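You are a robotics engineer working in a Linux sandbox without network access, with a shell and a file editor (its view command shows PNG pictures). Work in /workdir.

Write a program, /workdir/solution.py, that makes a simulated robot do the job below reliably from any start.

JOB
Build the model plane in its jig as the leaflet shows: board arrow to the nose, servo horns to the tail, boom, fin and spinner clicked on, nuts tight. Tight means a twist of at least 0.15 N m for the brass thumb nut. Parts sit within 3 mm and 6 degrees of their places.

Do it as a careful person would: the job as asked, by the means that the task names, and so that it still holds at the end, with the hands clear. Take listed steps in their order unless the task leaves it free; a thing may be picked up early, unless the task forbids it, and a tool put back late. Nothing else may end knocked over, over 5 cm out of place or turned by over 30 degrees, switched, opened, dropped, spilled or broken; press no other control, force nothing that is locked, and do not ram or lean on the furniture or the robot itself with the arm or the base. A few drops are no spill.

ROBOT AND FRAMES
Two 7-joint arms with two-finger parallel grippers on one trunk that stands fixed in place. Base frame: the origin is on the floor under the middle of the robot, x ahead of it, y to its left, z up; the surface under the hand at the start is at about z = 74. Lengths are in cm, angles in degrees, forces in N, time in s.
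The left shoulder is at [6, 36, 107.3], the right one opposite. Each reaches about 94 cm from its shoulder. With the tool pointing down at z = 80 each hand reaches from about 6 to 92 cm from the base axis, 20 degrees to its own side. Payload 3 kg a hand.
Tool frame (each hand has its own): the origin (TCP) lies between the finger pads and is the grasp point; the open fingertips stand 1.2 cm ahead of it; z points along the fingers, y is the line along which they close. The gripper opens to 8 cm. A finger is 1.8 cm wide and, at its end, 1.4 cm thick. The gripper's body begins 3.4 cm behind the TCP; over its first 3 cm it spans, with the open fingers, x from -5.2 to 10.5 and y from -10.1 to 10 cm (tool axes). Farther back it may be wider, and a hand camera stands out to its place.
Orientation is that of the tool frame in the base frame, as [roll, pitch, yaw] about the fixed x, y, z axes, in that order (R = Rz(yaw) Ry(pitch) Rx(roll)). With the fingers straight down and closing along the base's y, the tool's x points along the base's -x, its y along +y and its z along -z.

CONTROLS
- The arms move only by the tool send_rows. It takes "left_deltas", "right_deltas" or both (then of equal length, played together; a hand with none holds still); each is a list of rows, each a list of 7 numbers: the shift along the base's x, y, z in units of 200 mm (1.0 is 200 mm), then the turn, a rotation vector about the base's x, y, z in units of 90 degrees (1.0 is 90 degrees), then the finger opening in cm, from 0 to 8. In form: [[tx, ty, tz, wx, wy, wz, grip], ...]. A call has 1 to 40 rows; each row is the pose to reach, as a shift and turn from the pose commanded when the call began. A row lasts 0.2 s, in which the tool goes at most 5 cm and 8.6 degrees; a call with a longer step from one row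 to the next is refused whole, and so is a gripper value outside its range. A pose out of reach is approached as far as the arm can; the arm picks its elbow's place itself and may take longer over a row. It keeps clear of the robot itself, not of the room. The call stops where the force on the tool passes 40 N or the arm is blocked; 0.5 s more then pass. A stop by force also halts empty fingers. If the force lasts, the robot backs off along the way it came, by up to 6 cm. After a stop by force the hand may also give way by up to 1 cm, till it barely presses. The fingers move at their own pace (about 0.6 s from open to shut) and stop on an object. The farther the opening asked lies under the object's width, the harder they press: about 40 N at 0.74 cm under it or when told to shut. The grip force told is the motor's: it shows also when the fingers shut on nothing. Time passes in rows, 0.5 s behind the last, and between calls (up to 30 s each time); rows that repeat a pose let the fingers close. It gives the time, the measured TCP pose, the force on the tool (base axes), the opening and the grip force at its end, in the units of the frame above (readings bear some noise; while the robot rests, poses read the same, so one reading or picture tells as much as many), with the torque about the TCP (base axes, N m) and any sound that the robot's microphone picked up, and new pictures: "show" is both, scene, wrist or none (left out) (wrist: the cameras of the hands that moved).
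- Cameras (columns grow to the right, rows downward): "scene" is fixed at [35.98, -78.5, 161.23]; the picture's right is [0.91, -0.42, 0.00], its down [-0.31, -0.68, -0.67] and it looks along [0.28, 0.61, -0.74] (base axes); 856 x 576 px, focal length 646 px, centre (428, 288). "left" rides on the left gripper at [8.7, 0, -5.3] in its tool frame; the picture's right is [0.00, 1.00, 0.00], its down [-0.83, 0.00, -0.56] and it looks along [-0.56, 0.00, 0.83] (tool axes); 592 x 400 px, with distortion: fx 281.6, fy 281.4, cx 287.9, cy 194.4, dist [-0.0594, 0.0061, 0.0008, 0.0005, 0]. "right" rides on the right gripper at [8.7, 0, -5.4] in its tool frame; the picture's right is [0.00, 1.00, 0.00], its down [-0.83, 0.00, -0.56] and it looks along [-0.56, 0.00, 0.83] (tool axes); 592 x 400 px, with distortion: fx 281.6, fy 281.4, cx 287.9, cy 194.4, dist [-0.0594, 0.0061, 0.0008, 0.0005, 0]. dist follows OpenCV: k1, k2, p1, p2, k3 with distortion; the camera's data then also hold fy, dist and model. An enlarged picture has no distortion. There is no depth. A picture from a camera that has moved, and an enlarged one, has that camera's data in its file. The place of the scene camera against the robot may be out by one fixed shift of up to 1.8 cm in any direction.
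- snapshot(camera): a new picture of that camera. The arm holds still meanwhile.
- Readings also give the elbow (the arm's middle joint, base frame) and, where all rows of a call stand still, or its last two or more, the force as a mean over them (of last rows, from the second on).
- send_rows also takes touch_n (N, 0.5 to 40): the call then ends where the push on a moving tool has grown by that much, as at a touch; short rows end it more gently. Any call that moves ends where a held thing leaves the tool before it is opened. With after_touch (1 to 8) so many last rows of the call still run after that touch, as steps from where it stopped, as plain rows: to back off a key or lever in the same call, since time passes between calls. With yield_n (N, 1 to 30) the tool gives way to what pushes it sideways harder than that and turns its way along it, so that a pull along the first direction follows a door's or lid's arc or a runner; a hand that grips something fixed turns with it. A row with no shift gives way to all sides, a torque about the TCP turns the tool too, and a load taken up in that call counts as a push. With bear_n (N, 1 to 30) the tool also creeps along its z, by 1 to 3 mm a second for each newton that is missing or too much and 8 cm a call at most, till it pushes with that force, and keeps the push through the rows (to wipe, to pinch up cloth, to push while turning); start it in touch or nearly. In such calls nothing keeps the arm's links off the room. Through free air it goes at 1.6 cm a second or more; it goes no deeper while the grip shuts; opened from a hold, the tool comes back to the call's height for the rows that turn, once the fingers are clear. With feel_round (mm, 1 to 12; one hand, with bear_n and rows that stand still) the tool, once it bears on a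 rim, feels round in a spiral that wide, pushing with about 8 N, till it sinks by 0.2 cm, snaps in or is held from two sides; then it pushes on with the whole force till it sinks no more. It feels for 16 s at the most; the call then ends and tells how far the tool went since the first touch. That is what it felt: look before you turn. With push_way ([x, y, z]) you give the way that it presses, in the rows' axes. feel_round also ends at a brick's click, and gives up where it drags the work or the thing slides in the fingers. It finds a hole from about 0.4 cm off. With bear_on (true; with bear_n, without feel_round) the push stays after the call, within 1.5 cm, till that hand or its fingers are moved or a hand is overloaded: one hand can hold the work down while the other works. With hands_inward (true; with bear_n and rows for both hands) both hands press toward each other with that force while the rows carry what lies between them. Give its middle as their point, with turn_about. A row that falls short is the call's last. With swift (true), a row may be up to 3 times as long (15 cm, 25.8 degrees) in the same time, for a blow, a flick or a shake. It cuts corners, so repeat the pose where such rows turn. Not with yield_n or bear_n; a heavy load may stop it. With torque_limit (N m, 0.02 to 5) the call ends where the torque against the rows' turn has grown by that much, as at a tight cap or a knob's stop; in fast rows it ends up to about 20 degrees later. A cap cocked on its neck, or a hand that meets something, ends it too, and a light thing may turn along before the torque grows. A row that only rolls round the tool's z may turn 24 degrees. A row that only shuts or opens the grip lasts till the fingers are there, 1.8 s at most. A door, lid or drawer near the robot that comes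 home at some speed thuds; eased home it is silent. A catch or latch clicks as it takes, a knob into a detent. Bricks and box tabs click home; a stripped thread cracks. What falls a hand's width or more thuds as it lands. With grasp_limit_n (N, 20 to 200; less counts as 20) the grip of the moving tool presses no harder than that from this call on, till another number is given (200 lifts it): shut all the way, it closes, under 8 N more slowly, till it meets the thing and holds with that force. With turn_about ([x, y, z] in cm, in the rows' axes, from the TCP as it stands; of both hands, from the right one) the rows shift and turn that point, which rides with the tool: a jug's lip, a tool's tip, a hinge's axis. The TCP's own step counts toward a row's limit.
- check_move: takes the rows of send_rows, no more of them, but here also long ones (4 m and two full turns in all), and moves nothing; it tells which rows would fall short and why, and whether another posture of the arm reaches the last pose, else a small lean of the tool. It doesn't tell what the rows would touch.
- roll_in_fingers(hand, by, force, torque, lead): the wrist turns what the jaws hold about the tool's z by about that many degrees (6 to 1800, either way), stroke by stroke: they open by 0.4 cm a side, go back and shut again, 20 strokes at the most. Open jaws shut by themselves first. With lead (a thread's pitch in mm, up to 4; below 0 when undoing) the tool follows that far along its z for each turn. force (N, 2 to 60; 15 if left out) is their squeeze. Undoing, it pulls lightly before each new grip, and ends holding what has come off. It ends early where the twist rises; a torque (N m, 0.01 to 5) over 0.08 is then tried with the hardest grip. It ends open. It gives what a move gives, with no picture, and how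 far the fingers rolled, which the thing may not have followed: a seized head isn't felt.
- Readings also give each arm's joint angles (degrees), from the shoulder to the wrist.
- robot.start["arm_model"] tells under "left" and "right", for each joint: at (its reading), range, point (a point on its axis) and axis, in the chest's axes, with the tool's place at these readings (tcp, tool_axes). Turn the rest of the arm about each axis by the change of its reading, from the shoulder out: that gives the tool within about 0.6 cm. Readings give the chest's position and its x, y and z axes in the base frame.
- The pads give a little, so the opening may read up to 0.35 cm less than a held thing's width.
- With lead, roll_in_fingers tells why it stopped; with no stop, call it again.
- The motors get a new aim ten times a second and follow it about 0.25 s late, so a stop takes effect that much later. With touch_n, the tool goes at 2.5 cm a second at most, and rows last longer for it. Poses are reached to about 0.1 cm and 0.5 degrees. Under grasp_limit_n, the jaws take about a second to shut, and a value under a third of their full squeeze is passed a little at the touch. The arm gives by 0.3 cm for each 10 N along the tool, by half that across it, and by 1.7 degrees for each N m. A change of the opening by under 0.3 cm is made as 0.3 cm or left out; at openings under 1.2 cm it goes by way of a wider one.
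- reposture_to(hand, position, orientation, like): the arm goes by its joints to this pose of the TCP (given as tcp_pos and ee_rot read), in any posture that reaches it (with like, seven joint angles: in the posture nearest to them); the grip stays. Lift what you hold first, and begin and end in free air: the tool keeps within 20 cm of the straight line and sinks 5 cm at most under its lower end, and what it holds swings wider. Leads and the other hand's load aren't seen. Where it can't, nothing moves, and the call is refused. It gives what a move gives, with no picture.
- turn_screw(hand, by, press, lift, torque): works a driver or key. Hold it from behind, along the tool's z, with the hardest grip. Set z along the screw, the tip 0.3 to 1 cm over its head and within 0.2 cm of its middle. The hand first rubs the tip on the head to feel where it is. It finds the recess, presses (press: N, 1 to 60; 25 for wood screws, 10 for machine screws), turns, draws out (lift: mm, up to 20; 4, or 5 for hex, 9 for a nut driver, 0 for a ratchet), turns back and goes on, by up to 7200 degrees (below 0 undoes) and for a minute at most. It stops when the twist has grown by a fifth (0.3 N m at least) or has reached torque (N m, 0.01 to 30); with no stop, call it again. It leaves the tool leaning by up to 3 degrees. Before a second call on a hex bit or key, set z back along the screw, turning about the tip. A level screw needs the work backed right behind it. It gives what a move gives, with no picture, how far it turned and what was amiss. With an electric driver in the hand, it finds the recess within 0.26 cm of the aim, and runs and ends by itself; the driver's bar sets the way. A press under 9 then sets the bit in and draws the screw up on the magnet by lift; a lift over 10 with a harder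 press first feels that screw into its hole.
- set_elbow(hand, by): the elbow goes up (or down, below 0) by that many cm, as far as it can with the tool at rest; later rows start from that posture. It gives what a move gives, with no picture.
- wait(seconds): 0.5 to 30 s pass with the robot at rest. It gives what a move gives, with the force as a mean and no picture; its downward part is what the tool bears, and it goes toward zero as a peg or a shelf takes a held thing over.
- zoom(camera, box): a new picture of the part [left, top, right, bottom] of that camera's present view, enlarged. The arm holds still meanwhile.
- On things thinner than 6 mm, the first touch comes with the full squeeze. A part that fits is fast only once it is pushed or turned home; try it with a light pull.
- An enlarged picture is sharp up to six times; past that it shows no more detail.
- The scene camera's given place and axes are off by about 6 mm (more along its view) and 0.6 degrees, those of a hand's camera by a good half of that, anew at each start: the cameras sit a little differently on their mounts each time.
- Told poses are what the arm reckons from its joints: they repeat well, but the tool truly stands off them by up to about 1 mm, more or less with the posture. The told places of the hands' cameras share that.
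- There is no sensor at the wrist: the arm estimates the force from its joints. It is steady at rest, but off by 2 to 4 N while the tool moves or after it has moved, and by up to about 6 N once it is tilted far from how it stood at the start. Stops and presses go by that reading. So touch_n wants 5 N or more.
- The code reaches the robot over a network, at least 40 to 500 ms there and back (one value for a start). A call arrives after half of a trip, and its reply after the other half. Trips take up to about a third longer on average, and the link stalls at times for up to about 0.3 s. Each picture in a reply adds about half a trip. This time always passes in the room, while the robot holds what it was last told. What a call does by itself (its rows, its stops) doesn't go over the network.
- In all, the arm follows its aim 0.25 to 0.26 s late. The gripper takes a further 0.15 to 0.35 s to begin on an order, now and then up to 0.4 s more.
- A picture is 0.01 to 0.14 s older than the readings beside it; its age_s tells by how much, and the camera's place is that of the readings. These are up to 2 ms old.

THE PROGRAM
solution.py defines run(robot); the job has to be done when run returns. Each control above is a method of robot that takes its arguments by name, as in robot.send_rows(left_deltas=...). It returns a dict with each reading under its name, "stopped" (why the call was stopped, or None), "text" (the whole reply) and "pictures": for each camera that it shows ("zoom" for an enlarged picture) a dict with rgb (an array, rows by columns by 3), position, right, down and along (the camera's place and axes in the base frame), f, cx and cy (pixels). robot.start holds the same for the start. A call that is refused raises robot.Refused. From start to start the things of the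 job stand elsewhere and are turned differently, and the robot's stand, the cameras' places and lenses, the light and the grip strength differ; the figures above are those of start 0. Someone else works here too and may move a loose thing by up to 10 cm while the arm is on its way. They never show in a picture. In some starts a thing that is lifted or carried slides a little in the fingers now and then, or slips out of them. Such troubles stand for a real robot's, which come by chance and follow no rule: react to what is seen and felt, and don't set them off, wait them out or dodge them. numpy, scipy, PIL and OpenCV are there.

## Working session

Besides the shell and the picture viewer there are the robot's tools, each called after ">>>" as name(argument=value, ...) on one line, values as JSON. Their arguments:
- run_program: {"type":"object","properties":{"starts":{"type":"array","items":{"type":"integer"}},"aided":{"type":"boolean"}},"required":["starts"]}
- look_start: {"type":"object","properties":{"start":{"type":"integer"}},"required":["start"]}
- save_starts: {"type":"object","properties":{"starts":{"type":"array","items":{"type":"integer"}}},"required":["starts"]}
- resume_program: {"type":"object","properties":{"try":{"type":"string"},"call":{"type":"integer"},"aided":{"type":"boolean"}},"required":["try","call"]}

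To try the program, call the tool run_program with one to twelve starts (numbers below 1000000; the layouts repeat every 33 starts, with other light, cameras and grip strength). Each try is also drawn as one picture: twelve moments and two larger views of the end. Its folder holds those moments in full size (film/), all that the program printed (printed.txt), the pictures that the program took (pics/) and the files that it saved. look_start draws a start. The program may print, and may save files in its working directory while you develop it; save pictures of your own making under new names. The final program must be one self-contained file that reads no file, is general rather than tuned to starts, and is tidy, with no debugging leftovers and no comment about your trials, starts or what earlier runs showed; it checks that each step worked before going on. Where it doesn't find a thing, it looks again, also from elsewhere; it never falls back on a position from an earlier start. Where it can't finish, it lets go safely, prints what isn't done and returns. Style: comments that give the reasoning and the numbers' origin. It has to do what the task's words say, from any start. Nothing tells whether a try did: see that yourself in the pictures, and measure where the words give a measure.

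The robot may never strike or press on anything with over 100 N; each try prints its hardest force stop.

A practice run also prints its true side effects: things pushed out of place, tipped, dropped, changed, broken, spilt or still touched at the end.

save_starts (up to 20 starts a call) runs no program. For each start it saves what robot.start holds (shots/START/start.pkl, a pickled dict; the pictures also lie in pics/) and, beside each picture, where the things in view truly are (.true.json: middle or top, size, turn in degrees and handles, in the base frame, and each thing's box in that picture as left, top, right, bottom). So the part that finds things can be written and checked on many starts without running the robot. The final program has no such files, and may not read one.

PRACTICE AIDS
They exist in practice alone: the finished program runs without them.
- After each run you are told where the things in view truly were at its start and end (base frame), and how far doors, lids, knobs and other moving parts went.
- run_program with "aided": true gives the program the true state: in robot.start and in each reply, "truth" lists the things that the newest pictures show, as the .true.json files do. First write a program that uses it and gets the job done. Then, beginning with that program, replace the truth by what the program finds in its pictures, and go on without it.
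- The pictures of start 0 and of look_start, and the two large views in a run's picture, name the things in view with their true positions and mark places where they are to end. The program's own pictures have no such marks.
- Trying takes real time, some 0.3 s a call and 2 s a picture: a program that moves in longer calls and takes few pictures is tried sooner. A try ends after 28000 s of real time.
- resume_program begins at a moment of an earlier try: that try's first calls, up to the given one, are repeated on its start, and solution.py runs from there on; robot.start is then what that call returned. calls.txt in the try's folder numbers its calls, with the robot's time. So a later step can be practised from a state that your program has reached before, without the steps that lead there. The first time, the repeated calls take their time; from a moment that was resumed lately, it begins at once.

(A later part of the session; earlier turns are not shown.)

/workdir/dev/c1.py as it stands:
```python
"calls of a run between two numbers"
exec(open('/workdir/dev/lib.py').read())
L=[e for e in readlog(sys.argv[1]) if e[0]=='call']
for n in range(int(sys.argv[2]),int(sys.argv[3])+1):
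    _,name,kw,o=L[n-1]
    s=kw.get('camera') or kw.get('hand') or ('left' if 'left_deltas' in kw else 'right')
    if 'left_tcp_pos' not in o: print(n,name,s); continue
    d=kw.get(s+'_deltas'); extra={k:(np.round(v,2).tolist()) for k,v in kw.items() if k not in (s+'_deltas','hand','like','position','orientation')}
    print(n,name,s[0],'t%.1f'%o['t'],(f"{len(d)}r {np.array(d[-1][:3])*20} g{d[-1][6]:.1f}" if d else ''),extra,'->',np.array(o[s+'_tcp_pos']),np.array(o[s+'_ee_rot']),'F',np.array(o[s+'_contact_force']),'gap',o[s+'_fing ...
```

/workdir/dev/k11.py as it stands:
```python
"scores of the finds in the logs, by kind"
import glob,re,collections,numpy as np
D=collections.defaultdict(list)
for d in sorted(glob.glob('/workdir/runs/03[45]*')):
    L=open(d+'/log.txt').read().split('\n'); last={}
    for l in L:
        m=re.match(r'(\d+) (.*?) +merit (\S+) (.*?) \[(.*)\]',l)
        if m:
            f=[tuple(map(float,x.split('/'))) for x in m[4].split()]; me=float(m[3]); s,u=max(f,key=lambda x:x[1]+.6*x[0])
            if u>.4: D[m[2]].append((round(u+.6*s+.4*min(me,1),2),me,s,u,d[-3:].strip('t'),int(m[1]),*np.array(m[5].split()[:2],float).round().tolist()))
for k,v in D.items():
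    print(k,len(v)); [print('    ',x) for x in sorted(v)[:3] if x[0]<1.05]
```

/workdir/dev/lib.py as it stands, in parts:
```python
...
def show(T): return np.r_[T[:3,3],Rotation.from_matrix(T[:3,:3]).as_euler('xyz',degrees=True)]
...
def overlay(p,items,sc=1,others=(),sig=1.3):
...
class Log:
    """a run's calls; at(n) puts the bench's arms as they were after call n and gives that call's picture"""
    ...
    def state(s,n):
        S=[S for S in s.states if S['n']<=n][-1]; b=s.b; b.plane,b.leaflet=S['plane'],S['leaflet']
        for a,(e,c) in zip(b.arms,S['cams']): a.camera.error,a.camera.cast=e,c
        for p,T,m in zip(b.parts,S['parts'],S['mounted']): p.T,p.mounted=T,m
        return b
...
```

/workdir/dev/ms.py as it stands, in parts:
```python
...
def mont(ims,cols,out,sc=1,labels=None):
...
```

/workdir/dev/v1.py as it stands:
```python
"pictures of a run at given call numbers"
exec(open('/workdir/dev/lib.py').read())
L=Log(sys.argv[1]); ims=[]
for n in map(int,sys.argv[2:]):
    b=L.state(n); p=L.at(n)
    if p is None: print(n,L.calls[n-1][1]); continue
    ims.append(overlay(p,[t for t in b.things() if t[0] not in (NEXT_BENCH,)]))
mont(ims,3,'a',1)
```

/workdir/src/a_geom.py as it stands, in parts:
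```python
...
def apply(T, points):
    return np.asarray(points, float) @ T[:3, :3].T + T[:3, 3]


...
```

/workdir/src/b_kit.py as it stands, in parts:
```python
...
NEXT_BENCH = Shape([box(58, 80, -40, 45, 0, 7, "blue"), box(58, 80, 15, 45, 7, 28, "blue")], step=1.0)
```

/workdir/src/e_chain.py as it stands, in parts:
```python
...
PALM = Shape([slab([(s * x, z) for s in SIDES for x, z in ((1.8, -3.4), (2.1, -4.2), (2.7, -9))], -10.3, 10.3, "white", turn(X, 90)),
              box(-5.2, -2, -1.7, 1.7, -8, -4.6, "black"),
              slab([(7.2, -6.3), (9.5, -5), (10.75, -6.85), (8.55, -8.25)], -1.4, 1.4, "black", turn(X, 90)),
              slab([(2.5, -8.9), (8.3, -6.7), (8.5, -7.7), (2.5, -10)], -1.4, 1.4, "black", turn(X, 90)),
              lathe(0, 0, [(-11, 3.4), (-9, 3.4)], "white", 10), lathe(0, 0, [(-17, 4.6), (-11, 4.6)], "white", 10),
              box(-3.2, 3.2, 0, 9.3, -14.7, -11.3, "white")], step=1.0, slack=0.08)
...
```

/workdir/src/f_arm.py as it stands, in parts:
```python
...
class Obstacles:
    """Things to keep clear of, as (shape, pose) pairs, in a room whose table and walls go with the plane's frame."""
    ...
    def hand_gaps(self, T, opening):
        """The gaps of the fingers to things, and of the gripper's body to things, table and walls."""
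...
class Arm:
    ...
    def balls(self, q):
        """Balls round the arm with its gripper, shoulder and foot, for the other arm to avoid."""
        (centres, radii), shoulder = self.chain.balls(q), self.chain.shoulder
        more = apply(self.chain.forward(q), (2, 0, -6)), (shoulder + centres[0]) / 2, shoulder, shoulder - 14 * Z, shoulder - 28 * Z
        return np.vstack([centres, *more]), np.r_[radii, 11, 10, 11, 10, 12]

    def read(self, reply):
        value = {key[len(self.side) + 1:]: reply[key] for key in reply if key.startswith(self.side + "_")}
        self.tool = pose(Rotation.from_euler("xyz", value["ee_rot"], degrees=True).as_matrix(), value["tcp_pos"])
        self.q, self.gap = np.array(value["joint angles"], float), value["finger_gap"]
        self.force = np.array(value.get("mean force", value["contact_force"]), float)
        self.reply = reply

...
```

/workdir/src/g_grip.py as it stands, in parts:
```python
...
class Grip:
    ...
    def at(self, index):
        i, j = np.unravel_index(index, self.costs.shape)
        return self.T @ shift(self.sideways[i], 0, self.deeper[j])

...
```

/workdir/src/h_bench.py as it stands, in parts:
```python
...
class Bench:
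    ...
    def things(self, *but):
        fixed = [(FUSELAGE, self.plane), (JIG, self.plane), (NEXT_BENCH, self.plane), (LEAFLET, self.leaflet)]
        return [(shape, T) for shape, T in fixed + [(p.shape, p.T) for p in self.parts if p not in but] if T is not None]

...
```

View /workdir/view/a.png

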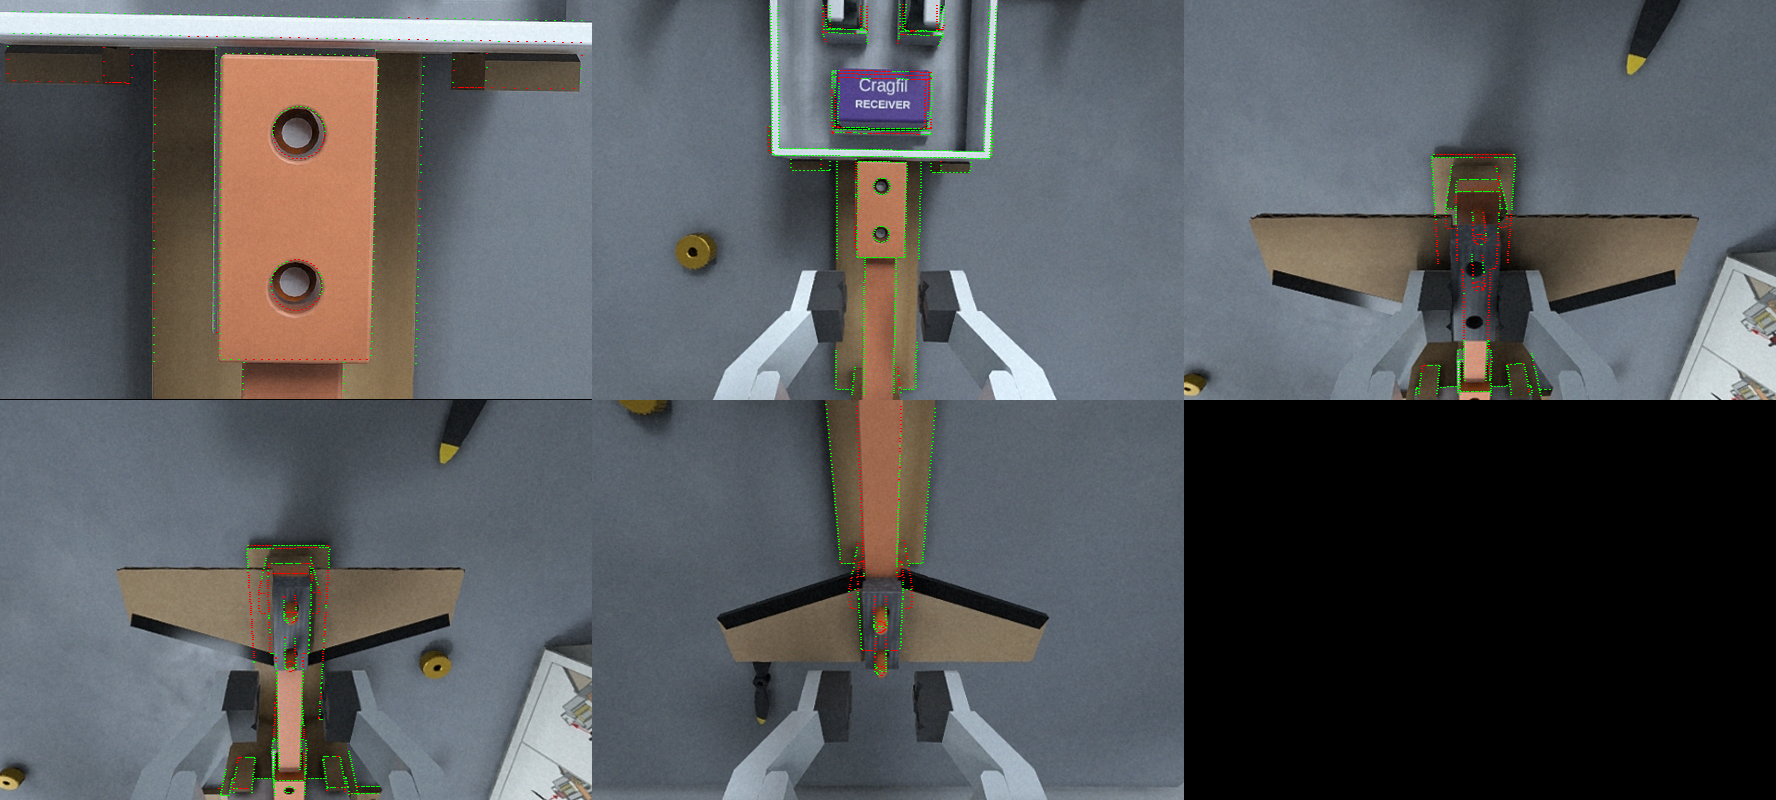

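```bash
cd /workdir && python - <<'E'
exec(open('/workdir/dev/lib.py').read())
L=Log('035_start82'); b=L.state(236); L.at(237); arm=b.arms[1]
print(show(arm.tool),arm.q)
for p in b.parts:
    if p.T is not None and np.linalg.norm((p.T-arm.tool)[:2,3])<35: print(p.kind.name,show(p.T),Obstacles(b.plane,[(p.shape,p.T)],5).hand_gaps(arm.tool,1.9))
print(apply(arm.tool,PALM.points)[:,2].min(), arm.chain.balls(arm.q))
ims=[]
for n in range(238,249):
    p=L.at(n)
    if p is not None: ims.append(overlay(p,[t for t in b.things() if t[0] is not NEXT_BENCH]))
mont(ims,3,'a',1)
E
python dev/c1.py 035_start82 251 255; python dev/c1.py 035_start82 152 156; sed -n 1,60p src/g_grip.py
```

```text
[ 44.04 -17.95  77.55 179.8  -49.6  120.2 ] [  6.8  27.7   3.7 135.1  57.4  55.8  20.3]
red-tipped wing [ 69.89 -25.49  74.    -0.07   0.13 -43.7 ] (np.float64(5.0), np.float64(2.581909896508705))
green-tipped wing [ 50.74 -38.14  74.     0.05  -0.05 -22.74] (np.float64(5.0), np.float64(2.581909896508705))
fin [ 61.88 -44.1   75.04  96.44   0.01  91.09] (np.float64(5.0), np.float64(2.581909896508705))
battery [ 61.88 -12.63  80.89   0.08  -0.37  90.06] (np.float64(5.0), np.float64(2.581909896508705))
motor [ 57.41 -26.72  73.99   0.02  -0.03   0.66] (np.float64(5.0), np.float64(2.581909896508705))
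board [ 71.41 -33.11  73.99   0.14  -0.02  21.27] (np.float64(5.0), np.float64(2.581909896508705))
receiver [ 61.86   6.96  80.8    0.54   0.49 -90.32] (np.float64(5.0), np.float64(2.581909896508705))
thumb nut [71.46  1.21 73.99  0.01 -0.03 60.38] (np.float64(5.0), np.float64(2.581909896508705))
spacer [ 42.15 -14.75  74.59  59.85  90.     0.  ] (np.float64(2.217811870574951), np.float64(2.581909896508705))
servo [ 60.14   2.36  80.74  -0.27   0.76 -89.75] (np.float64(5.0), np.float64(2.581909896508705))
servo [ 63.57   2.33  80.76  -0.1    0.4  -90.21] (np.float64(5.0), np.float64(2.581909896508705))
spinner [  53.29  -19.94   75.17 -180.     85.55 -167.16] (np.float64(3.8282124519348146), np.float64(2.581909896508705))
76.56748816918072 (array([[ 27.76, -32.85, 131.43],
       [ 37.16, -30.66, 114.33],
       [ 45.46, -25.47, 109.21],
       [ 36.37, -34.09, 105.76],
       [ 51.1 , -24.15,  98.95],
       [ 42.01, -32.78,  95.49],
       [ 46.55, -28.47,  97.22],
       [ 48.19, -25.16,  84.66],
       [ 51.23, -30.44,  89.84],
       [ 53.89, -35.06,  94.37]]), array([11. ,  9. ,  6. ,  6. ,  6. ,  6. ,  6.5,  6. ,  6.5,  6.5]))
251 send_rows r t492.8 1r [0. 0. 0.] g1.8 {} -> [ 45.41 -20.21  79.8 ] [180.  -50.  121.4] F [-1.7 -1.2  0.9] gap 1.82  
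252 zoom right
253 send_rows r t494.1 3r [-1.41  2.22 -2.25] g1.8 {} -> [ 43.99 -18.04  77.61] [179.9 -49.9 120.4] F [-1.  -0.9  3.7] gap 1.82  
254 send_rows r t495.2 8r [-1.16  1.99 -1.93] g1.8 {'touch_n': 8} -> [ 44.02 -17.94  77.59] [179.5 -49.4 120.6] F [-1.1  0.8  4.3] gap 1.82 stopped in row 3 (right hand): the force on the tool changed by as muc 
255 send_rows r t497.1 5r [ 1.41 -2.23  2.26] g1.8 {'touch_n': 12} -> [ 45.43 -20.18  79.75] [-180.   -50.2  121.2] F [-0.6 -0.2  0.8] gap 1.82  
152 send_rows l t244.7 3r [ 2.85 -0.49 -2.09] g8.0 {} -> [ 55.61 -17.04  79.31] [157.  -49.3  18.5] F [-0.7  1.3  0.6] gap 8.01  
153 send_rows l t246.9 8r [ 2.36 -0.46 -1.8 ] g8.0 {'touch_n': 8} -> [ 57.98 -17.5   77.55] [157.  -49.3  18.5] F [-1.5  1.5  1.2] gap 8.01  
154 send_rows l t249.3 12r [-6.7  -2.27  0.  ] g8.0 {'touch_n': 8} -> [ 54.2  -18.88  77.75] [157.6 -49.5  17.9] F [-0.9  2.1 -0.2] gap 8.01 stopped in row 8 (left hand): the force on the tool passed its limit a 
155 send_rows l t250.1 1r [0.38 0.13 0.  ] g8.0 {} -> [ 54.67 -18.76  77.79] [157.5 -49.5  18. ] F [-0.8  1.5  0.8] gap 8.01  
156 send_rows l t252.0 6r [-2.45  0.43  2.23] g8.0 {} -> [ 52.18 -18.28  79.98] [158.6 -50.1  17.1] F [-1.2  2.2  1. ] gap 8.01  


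# ----------------------------------------------------------------------------------------------
# Grips, and the room that the hand needs for them.
# ----------------------------------------------------------------------------------------------

class Front:
    """How far ahead along z a shape reaches over each point of the xy plane, when it is grown by a margin."""

    def __init__(self, shape, grown, cell):
        self.cell, self.low = cell, shape.points.min(0)[:2] - grown - 2 * cell
        self.high, self.most = shape.points.max(0)[:2] + grown + 2 * cell, shape.points[:, 2].max() + grown
        xy = np.stack(np.meshgrid(*map(np.arange, self.low, self.high + cell, (cell, cell)), indexing="ij"), -1)
        self.z = np.full(xy.shape[:2], -np.inf, np.float32)
        for solid in shape.solids:
            rise = np.where(np.abs(solid.planes[:, 2]) < 1e-6, 1e-6, solid.planes[:, 2])
            meets = (grown - solid.planes[:, 3] - xy @ solid.planes[:, :2].T) / rise
            ahead, behind = meets[..., rise > 0].min(2), meets[..., rise < 0].max(2)
            self.z = np.where(ahead > behind, np.maximum(self.z, ahead), self.z)
        self.z[[0, -1]] = self.z[:, [0, -1]] = -np.inf

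    def travel(self, x, y, z, sideways, most):
        """How far the shape can go along z, up to `most`, before it meets a point: for each shift along x."""
        near = (y > self.low[1]) & (y < self.high[1]) & (z < most + self.most) \
            & (x > self.low[0] + sideways[0]) & (x < self.high[0] + sideways[-1])
        i = np.clip(((x[near] - sideways[:, None] - self.low[0]) / self.cell + 0.5).astype(int), 0, len(self.z) - 1)
        j = ((y[near] - self.low[1]) / self.cell + 0.5).astype(int)
        return (z[near] - self.z[i, j]).min(1, initial=most + 1)


class Margin:
    """The gaps to keep: from each open pad to the part, from the fingers and from the body to all else."""

    def __init__(self, pads, tips, body, cost):
        self.pads, self.tips, self.body, self.cost = pads, tips, body, cost

    @cached_property
    def fronts(self):
        return Front(FINGER, self.tips, 0.02), Front(PALM, self.body, 0.15)

    def travel(self, points, width, sideways, most, give=0.17):
        """How far the tool can go along its z among these points, while its fingers are free to open, and to
        squeeze till the pads have given."""
        x, y, z = points[points[:, 2] > -24].T
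        beside = np.abs(y) - np.clip(np.abs(y) - 0.7, width / 2 - give, width / 2 + self.pads)
        return np.minimum(self.fronts[0].travel(x, beside, z, sideways, most), self.fronts[1].travel(x, y, z, sideways, most))


# A part on the table is known to about 1 mm; in the fuselage, the part itself guides the hand.
TAKING = Margin(0.6, 0.3, 1.0, 0), Margin(0.3, 0.12, 0.5, 1.5)
LEAVING = Margin(0.35, 0.17, 0.8, 0), Margin(0.12, 0.08, 0.4, 1.0)
OWN = Margin(0.5, 0.1, 0.5, 0)


class Grip:
    """The tool's axes on a site of a part.  T is the tool's pose in the part's frame with the TCP midway between the
    site's faces; from there it may be shifted `sideways` (tool x) and `deeper` (tool z), at the `costs` of that grid.
    Where the pads stand askew to the faces, they need more `width` than the part's `thickness`.
    The part reaches `ahead` of the TCP by that much."""
```

View /workdir/view/a.png

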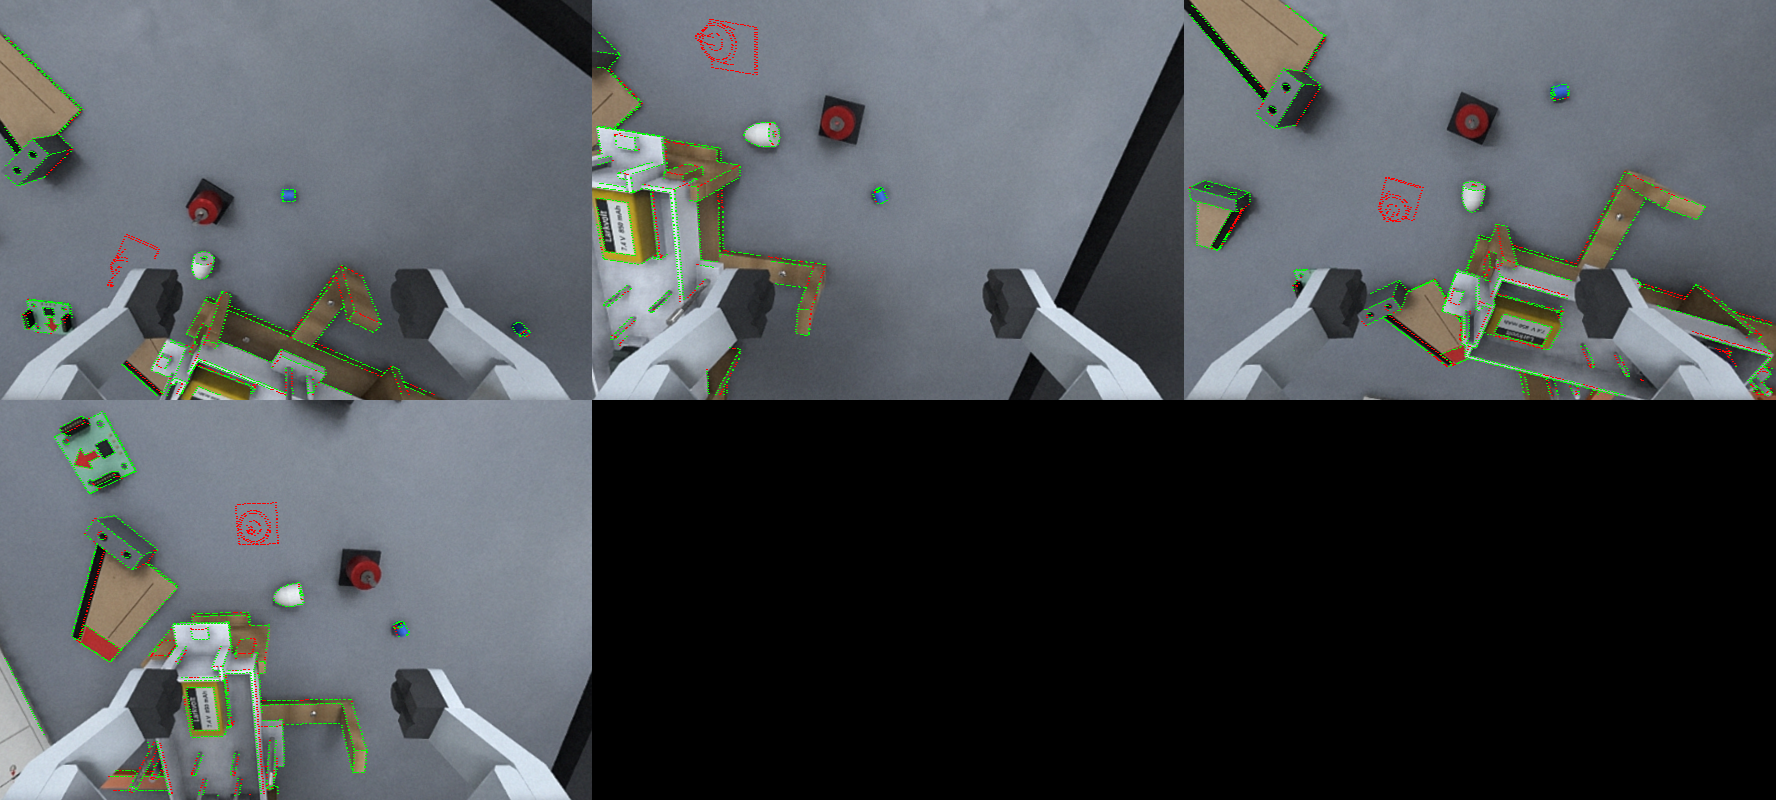

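```bash
cd /workdir && python dev/k11.py; sed -n 1,94p src/c_vision.py
```

```text
red-tipped wing 20
     (0.77, 0.06, 0.54, 0.42, '85', 30, 95.0, -26.0)
green-tipped wing 19
tailplane 20
     (0.7, -0.07, 0.48, 0.44, '79', 30, 68.0, -27.0)
fin 27
     (0.95, 0.11, 0.72, 0.47, '85', 365, 47.0, 5.0)
     (0.96, 0.11, 0.71, 0.49, '81', 374, 37.0, 2.0)
     (1.02, 0.1, 0.68, 0.57, '74', 523, 76.0, -23.0)
boom 26
     (1.03, 0.58, 0.65, 0.41, '81', 30, 71.0, -0.0)
bridge 24
battery 25
propeller 45
     (0.77, 0.02, 0.5, 0.46, '85', 685, 20.0, -11.0)
     (0.77, 0.03, 0.52, 0.45, '85', 1218, 20.0, -11.0)
     (0.79, 0.04, 0.54, 0.45, '85', 973, 20.0, -12.0)
motor 25
board 21
receiver 22
     (0.89, 0.06, 0.71, 0.44, '83', 88, 65.0, 17.0)
thumb nut 43
spacer 93
servo 40
spinner 37
     (0.74, 0.01, 0.48, 0.45, '78', 30, 92.0, -19.0)
     (0.87, 0.04, 0.69, 0.44, '78', 30, 93.0, -19.0)
     (0.93, 0.07, 0.73, 0.46, '78', 654, 85.0, -19.0)


# ----------------------------------------------------------------------------------------------
# Pictures, and fitting a shape's edges to them.
# ----------------------------------------------------------------------------------------------

TABLE = 74.0

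# Colours against the bare table's (which counts as grey of value 1): hue and its tolerance in degrees,
# then the spans of saturation and value.  Taken from the parts' pixels under different lights.
PAINTS = {"white": (0, 180, -1, 0.2, 1.27, 99), "black": (0, 180, -1, 2, 0, 0.42), "slate": (0, 180, -1, 0.22, 0.25, 0.78),
          "grey": (0, 180, -1, 0.22, 0.3, 0.88), "yellow": (47, 9, 0.5, 2, 0.3, 99), "brass": (46, 10, 0.42, 2, 0.2, 99),
          "orange": (19, 8, 0.42, 2, 0.3, 99), "red": (0, 11, 0.42, 2, 0.25, 99), "card": (31, 8, 0.24, 0.54, 0.6, 99),
          "wood": (32, 10, 0.26, 0.7, 0.25, 99), "purple": (262, 20, 0.17, 2, 0.3, 99), "blue": (221, 17, 0.35, 2, 0.25, 99),
          "mint": (135, 28, 0.11, 0.4, 0.8, 99), "green": (138, 22, 0.36, 2, 0.3, 99)}


def ramp(value, edge, width):
    return np.clip((value - edge) / width + 0.5, 0, 1)


class Camera:
    """What is known about one camera: how it sits against its told place, and how it shows the table's grey."""

    def __init__(self):
        self.error, self.cast = np.eye(4), None


class Picture:
    """One picture as from a plain pinhole camera.  T is the camera's pose: x right, y down, z ahead."""

    def __init__(self, data, camera, hand=()):
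        rgb = np.ascontiguousarray(data["rgb"][:, :, :3])
        self.height, self.width = rgb.shape[:2]
        # The told centre counts from the picture's corner, OpenCV from the first pixel's middle.
        self.f, self.centre = float(data["f"]), np.array([data["cx"], data["cy"]], float) - 0.5
        if data.get("dist") is not None:
            K = np.array([[self.f, 0, self.centre[0]], [0, data.get("fy", self.f), self.centre[1]], [0, 0, 1]])
            plain = K.copy()
            plain[1, 1] = self.f
            maps = cv2.initUndistortRectifyMap(K, np.array(data["dist"], float), None, plain,
                                               (self.width, self.height), cv2.CV_32FC1)
            rgb = cv2.remap(rgb, *maps, cv2.INTER_CUBIC, borderMode=cv2.BORDER_REPLICATE)
        self.rgb, self.camera, self.hand = rgb, camera, list(hand)
        axes = np.array([data["right"], data["down"], data["along"]], float).T
        self.told = pose(Rotation.from_matrix(axes).as_matrix(), data["position"])

    @property
    def T(self):
        return self.told @ self.camera.error

    @property
    def eye(self):
        return self.T[:3, 3]

    @cached_property
    def smooth(self):
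        return cv2.GaussianBlur(self.rgb.astype(np.float32), (0, 0), 0.8)

    def scale(self, point):
        """Pixels to the cm at that point."""
        return self.f / max(apply(inv(self.T), point)[2], 3)

    def pixels(self, local):
        """Where points given in the camera's frame show."""
        return self.centre + self.f * local[..., :2] / np.maximum(local[..., 2:], 1e-3)

    def project(self, points):
        return self.pixels(apply(inv(self.T), points))

    def inside(self, uv, border=0):
        return (uv[..., 0] >= border) & (uv[..., 0] <= self.width - 1 - border) \
            & (uv[..., 1] >= border) & (uv[..., 1] <= self.height - 1 - border)

    def on_level(self, uv, z):
        """The points at height z that show at these pixels."""
        uv = np.asarray(uv, float)
        rays = np.concatenate([(uv - self.centre) / self.f, np.ones(uv.shape[:-1] + (1,))], -1) @ self.T[:3, :3].T
        return self.eye + rays * (z - self.eye[2]) / np.minimum(rays[..., 2:], -1e-3)

    def covered(self, things, grown=0):
        """A mask of the pixels that these (shape, pose) pairs cover, grown by so many pixels."""
        mask = np.zeros((self.height, self.width), np.uint8)
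        for shape, T in things:
            M = inv(self.T) @ T
            for solid in shape.solids:
                local = apply(M, solid.points)
                front, back = local[local[:, 2] >= 1], local[local[:, 2] < 1]
                if len(front):
                    # What reaches behind the camera is cut off 1 cm ahead of it.
                    cuts = front[:, None] + (back - front[:, None]) * (front[:, None, 2:] - 1) / (front[:, None, 2:] - back[:, 2:])
                    uv = self.pixels(np.vstack([front, cuts.reshape(-1, 3)]))
                    cv2.fillConvexPoly(mask, cv2.convexHull((uv * 8).astype(np.int32)), 1, cv2.LINE_8, 3)
        return cv2.dilate(mask, np.ones((2 * grown + 1,) * 2, np.uint8)) > 0
```

```bash
cd /workdir && sed -n 100,224p src/a_geom.py
```

```text
                    a, b = hull.points[np.delete(hull.simplices[i], k)]
                    yield a, b, hull.equations[i, :3], hull.equations[j, :3]


def box(x0, x1, y0, y1, z0, z1, paint, radius=0.0, traced=True):
    """A block, with its edges rounded to that radius."""
    if not radius:
        return Solid(list(itertools.product((x0, x1), (y0, y1), (z0, z1))), paint, traced)
    low, high = np.minimum([x0, y0, z0], [x1, y1, z1]), np.maximum([x0, y0, z0], [x1, y1, z1])
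    octant = unit([v for v in itertools.product(range(5), repeat=3) if sum(v) == 4])
    signs = np.array(list(itertools.product((-1, 1), repeat=3)))
    return Solid(np.vstack([np.where(s > 0, high - radius, low + radius) + radius * s * octant for s in signs]),
                 paint, traced)


def lathe(x, y, profile, paint, n=32, frame=None, traced=True):
    """A round body about an upright axis, from (height, radius) pairs."""
    points = np.vstack([ring(x, y, z, r, n) for z, r in profile])
    return Solid(points if frame is None else apply(frame, points), paint, traced)


def slab(outline, z0, z1, paint, frame=None, traced=True):
    points = np.array([(x, y, z) for x, y in outline for z in (z0, z1)], float)
    return Solid(points if frame is None else apply(frame, points), paint, traced)


def mark(outline, z, paint, frame=None, up=1):
    """A flat patch on a face: a label, a stripe or the mouth of a hole."""
    points = np.array([(p[0], p[1], z) for p in outline], float)
    frame = np.eye(4) if frame is None else frame
    return apply(frame, points), up * frame[:3, 2], paint


def hole(x, y, z, r, frame=None, up=1):
    return mark(ring(x, y, z, r, 20), z, "hole", frame, up)


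def rectangle(x0, x1, y0, y1):
    return [(x0, y0), (x1, y0), (x1, y1), (x0, y1)]


class Shape:
    """A thing made of convex solids and flat marks, with its edges cut into short pieces."""

    def __init__(self, solids, marks=(), step=0.08, slack=0.03):
        self.solids, self.marks, self.slack = list(solids), list(marks), slack
        self.planes = np.vstack([s.planes for s in self.solids])
        self.starts = np.cumsum([0] + [len(s.planes) for s in self.solids[:-1]])
        self.points = np.vstack([s.points for s in self.solids])
        low, high = self.points.min(0), self.points.max(0)
        self.middle, self.size = (low + high) / 2, high - low
        self.radius = np.linalg.norm(self.points - self.middle, axis=1).max()
        edges = [(*e, i) for i, s in enumerate(self.solids) if s.traced for e in s.edges()]
        edges += [(a, b, normal, normal, -1) for points, normal, _ in self.marks
                  for a, b in zip(points, np.roll(points, 1, 0))]
        self.at = np.zeros((0, 3))
        if edges:
            self._cut(*(np.array(column) for column in zip(*edges)), step)

    def _cut(self, a, b, n1, n2, owner, step):
        length = np.linalg.norm(b - a, axis=1)
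        count = np.ceil(length / step).astype(int)
        i = np.repeat(np.arange(len(a)), count)
        s = (np.arange(len(i)) - np.repeat(np.cumsum(count) - count, count) + 0.5) / count[i]
        at, n1, n2 = a[i] + s[:, None] * (b - a)[i], n1[i], n2[i]
        # Where another solid lies on one of its faces, an edge is a seam or a soft inner corner.
        seam = (self.depth(at + 0.004 * n1 - 0.004 * unit(n2 - n1 * np.sum(n1 * n2, 1, keepdims=True))) > 0) \
            | (self.depth(at + 0.004 * n2 - 0.004 * unit(n1 - n2 * np.sum(n1 * n2, 1, keepdims=True))) > 0)
        keep = ~seam
        self.at, self.n1, self.n2, i = at[keep], n1[keep], n2[keep], i[keep]
        self.along, self.length, self.owner = unit(b - a)[i], (length / count)[i], owner[i]
        # Faces that meet at under 28 degrees stand for a curved surface: only its outline shows.
        self.smooth = (np.sum(self.n1 * self.n2, 1) > 0.88) & (self.owner >= 0)

    def surface(self, spacing):
        """Points strewn evenly over the outside, with their normals and paints."""
        points, normals, paints = [], [], []
        for solid in self.solids:
            a, b, c = solid.hull.points[solid.hull.simplices].transpose(1, 0, 2)
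            area = np.cumsum(np.linalg.norm(np.cross(b - a, c - a), axis=1)) / 2
            k = np.arange(np.ceil(area[-1] / spacing ** 2)) + 0.5
            i = np.searchsorted(area, k / len(k) * area[-1])
            # Steps by the powers of the plastic number fill a square without clumps.
            uv = k[:, None] * (0.754878, 0.569840) % 1
            uv = np.where(uv.sum(1, keepdims=True) > 1, 1 - uv, uv)
            points.append(a[i] + uv[:, :1] * (b - a)[i] + uv[:, 1:] * (c - a)[i])
            normals.append(solid.hull.equations[i, :3])
            paints += [solid.paint] * len(i)
        points, normals, paints = np.vstack(points), np.vstack(normals), np.array(paints, object)
        for outline, normal, paint in self.marks:
            flat = np.delete(np.arange(3), np.abs(normal).argmax())
            for i in np.flatnonzero((np.abs((points - outline[0]) @ normal) < 0.01) & (normals @ normal > 0.9)):
                if cv2.pointPolygonTest(outline[:, flat].astype(np.float32), tuple(points[i, flat]), False) >= 0:
                    paints[i] = paint
        outside = self.depth(points + 0.02 * normals) < 0
        return points[outside], normals[outside], paints[outside]

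    @cached_property
    def cloud(self):
        """Points on faces and edges, close enough that no corner of a finger slips far between them."""
        points = np.vstack([self.points, self.at, self.surface(max(0.3, self.radius / 40))[0]])
        return points[np.unique(np.floor(points / 0.3), axis=0, return_index=True)[1]]

    def depth(self, points):
        """How deep each point lies in the shape; negative outside, and then never an overestimate of the gap."""
        out = np.empty(len(points))
        for k in range(0, len(points), 2000):
            heights = points[k:k + 2000] @ self.planes[:, :3].T + self.planes[:, 3]
            out[k:k + 2000] = -np.maximum.reduceat(heights, self.starts, axis=1).min(1)
        return out

    def hides(self, eye, points, grown=-0.012):
        """Which points the shape, grown by that much, hides from the eye (all in the shape's frame)."""
        rays = points - eye
        s = np.clip((self.middle - eye) @ rays.T / np.sum(rays * rays, 1), 0, 1)
        near = np.flatnonzero(np.linalg.norm(eye + s[:, None] * rays - self.middle, axis=1) < self.radius + grown + 0.1)
        hidden = np.zeros(len(points), bool)
        if len(near):
            slope = (rays[near] @ self.planes[:, :3].T).astype(np.float32)
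            slope[slope == 0] = 1e-9
            t = -(self.planes[:, :3] @ eye + self.planes[:, 3] - grown).astype(np.float32) / slope
            enter = np.maximum.reduceat(np.where(slope < 0, t, 0), self.starts, axis=1)
            leave = np.minimum.reduceat(np.where(slope > 0, t, 1), self.starts, axis=1)
            hidden[near] = (np.maximum(enter, 0) < np.minimum(leave, 1)).any(1)
        return hidden
```

```bash
cd /workdir && sed -n 252,266p runs/035_start85/log.txt | cut -c1-200; python dev/c1.py 035_start85 592 605 | cut -c1-200;  python dev/v1.py 035_start85 597 598 604 605 359 360
```

```text
572   down 0.031408261194290174
574 propeller mount r c2.4 w1.5+1.2/0.7 +40>-50 h[-0.22  0.    1.73]
579   sight 0.77/483 [-0.08  0.04 -0.01] [ 0.01 -0.02  0.06]
583   sight 0.60/529 [ 0.03 -0.   -0.04] [-0.01 -0.01  0.  ]
584   shut gap 1.40 of 1.50 29.3
592   hold 0.85 0.86/482 [-0.13 -0.05  0.13] [-0.36  0.63 -0.36] [-0.21 -0.05  0.17] [-0.35  1.47 -0.34]
592   base 0.75/85 [ 0.02 -0.18 -0.01] [-0.91  0.1   0.05] [0.04 0.79 0.11]
594   in left -0.04 of 2.13 [ 1.9  0.7 -1.1]  False
598   base 0.75/397 [0.05 0.04 0.01] [ 0.25 -0.13 -0.09] [0.02 0.41 0.03]
598   seat 0.79/479 [ 0.05 -0.    0.25] [ 0.12 -0.44 -1.44]
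598 propeller mount r c1.4 w1.5+0.7/0.7 +30>+30 h[0.46 0.   1.61]
605   sight 0.41/197 [ 0.07 -0.04 -0.05] [-0.06 -0.07 -0.41]
605   TROUBLE it isn't where it was
643 propeller          merit 0.33 0.80/0.16 0.81/0.18 0.74/0.17 0.81/0.17 0.70/0.20 0.71/0.20 0.64/0.26 [65.15 -7.34 74.07 -0.    0.   94.01]
643 propeller          merit 0.17 0.77/0.23 0.77/0.21 [ 66.46 -19.49  74.07   0.    -0.    83.54]
592 snapshot right
593 send_rows r t1246.3 1r [-0.02  0.21  0.02] g0.0 {} -> [ 62.16 -34.65  83.11] [179.5  49.2 -90.8] F [ 3.4  0.6 -1.5] gap 1.4  
594 send_rows r t1249.6 13r [-0.    2.53 -0.02] g0.0 {'touch_n': 6.0} -> [ 62.12 -32.03  83.09] [179.4  49.2 -90.9] F [ 1.9  0.7 -1.1] gap 1.4  
595 send_rows r t1250.8 1r [0. 0. 0.] g2.2 {} -> [ 62.13 -32.05  83.11] [179.4  49.2 -90.8] F [ 2.   0.6 -0.9] gap 2.19  
596 send_rows r t1252.8 6r [ 0.02 -2.44  2.15] g2.2 {} -> [ 62.09 -34.5   85.33] [179.5  49.2 -90.8] F [ 2.5  1.4 -2.5] gap 2.19  
597 zoom right
598 snapshot right
599 send_rows r t1255.6 4r [0.  0.  5.7] g2.2 {} -> [ 62.11 -34.53  91.  ] [179.4  49.2 -90.9] F [ 3.3  0.8 -1.4] gap 2.19  
600 reposture_to r t1256.6  {} -> [ 62.13 -34.51  94.05] [179.4  49.1 -90.9] F [ 2.6 -0.8 -2.3] gap 2.19  
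601 reposture_to r t1262.0  {} -> [ 62.14 -34.79  94.14] [-180.   -29.4   89.9] F [ 3.5 -0.8 -1.3] gap 2.19  
602 reposture_to r t1263.0  {} -> [ 62.17 -34.76  89.58] [179.9 -29.4  90. ] F [ 1.9  0.8 -0.5] gap 2.19  
603 send_rows r t1263.9 1r [ 0.   0.  -0.6] g2.2 {} -> [ 62.17 -34.78  89.01] [179.9 -29.4  90. ] F [2.7 1.2 0.6] gap 2.19  
604 zoom right
605 snapshot right
```

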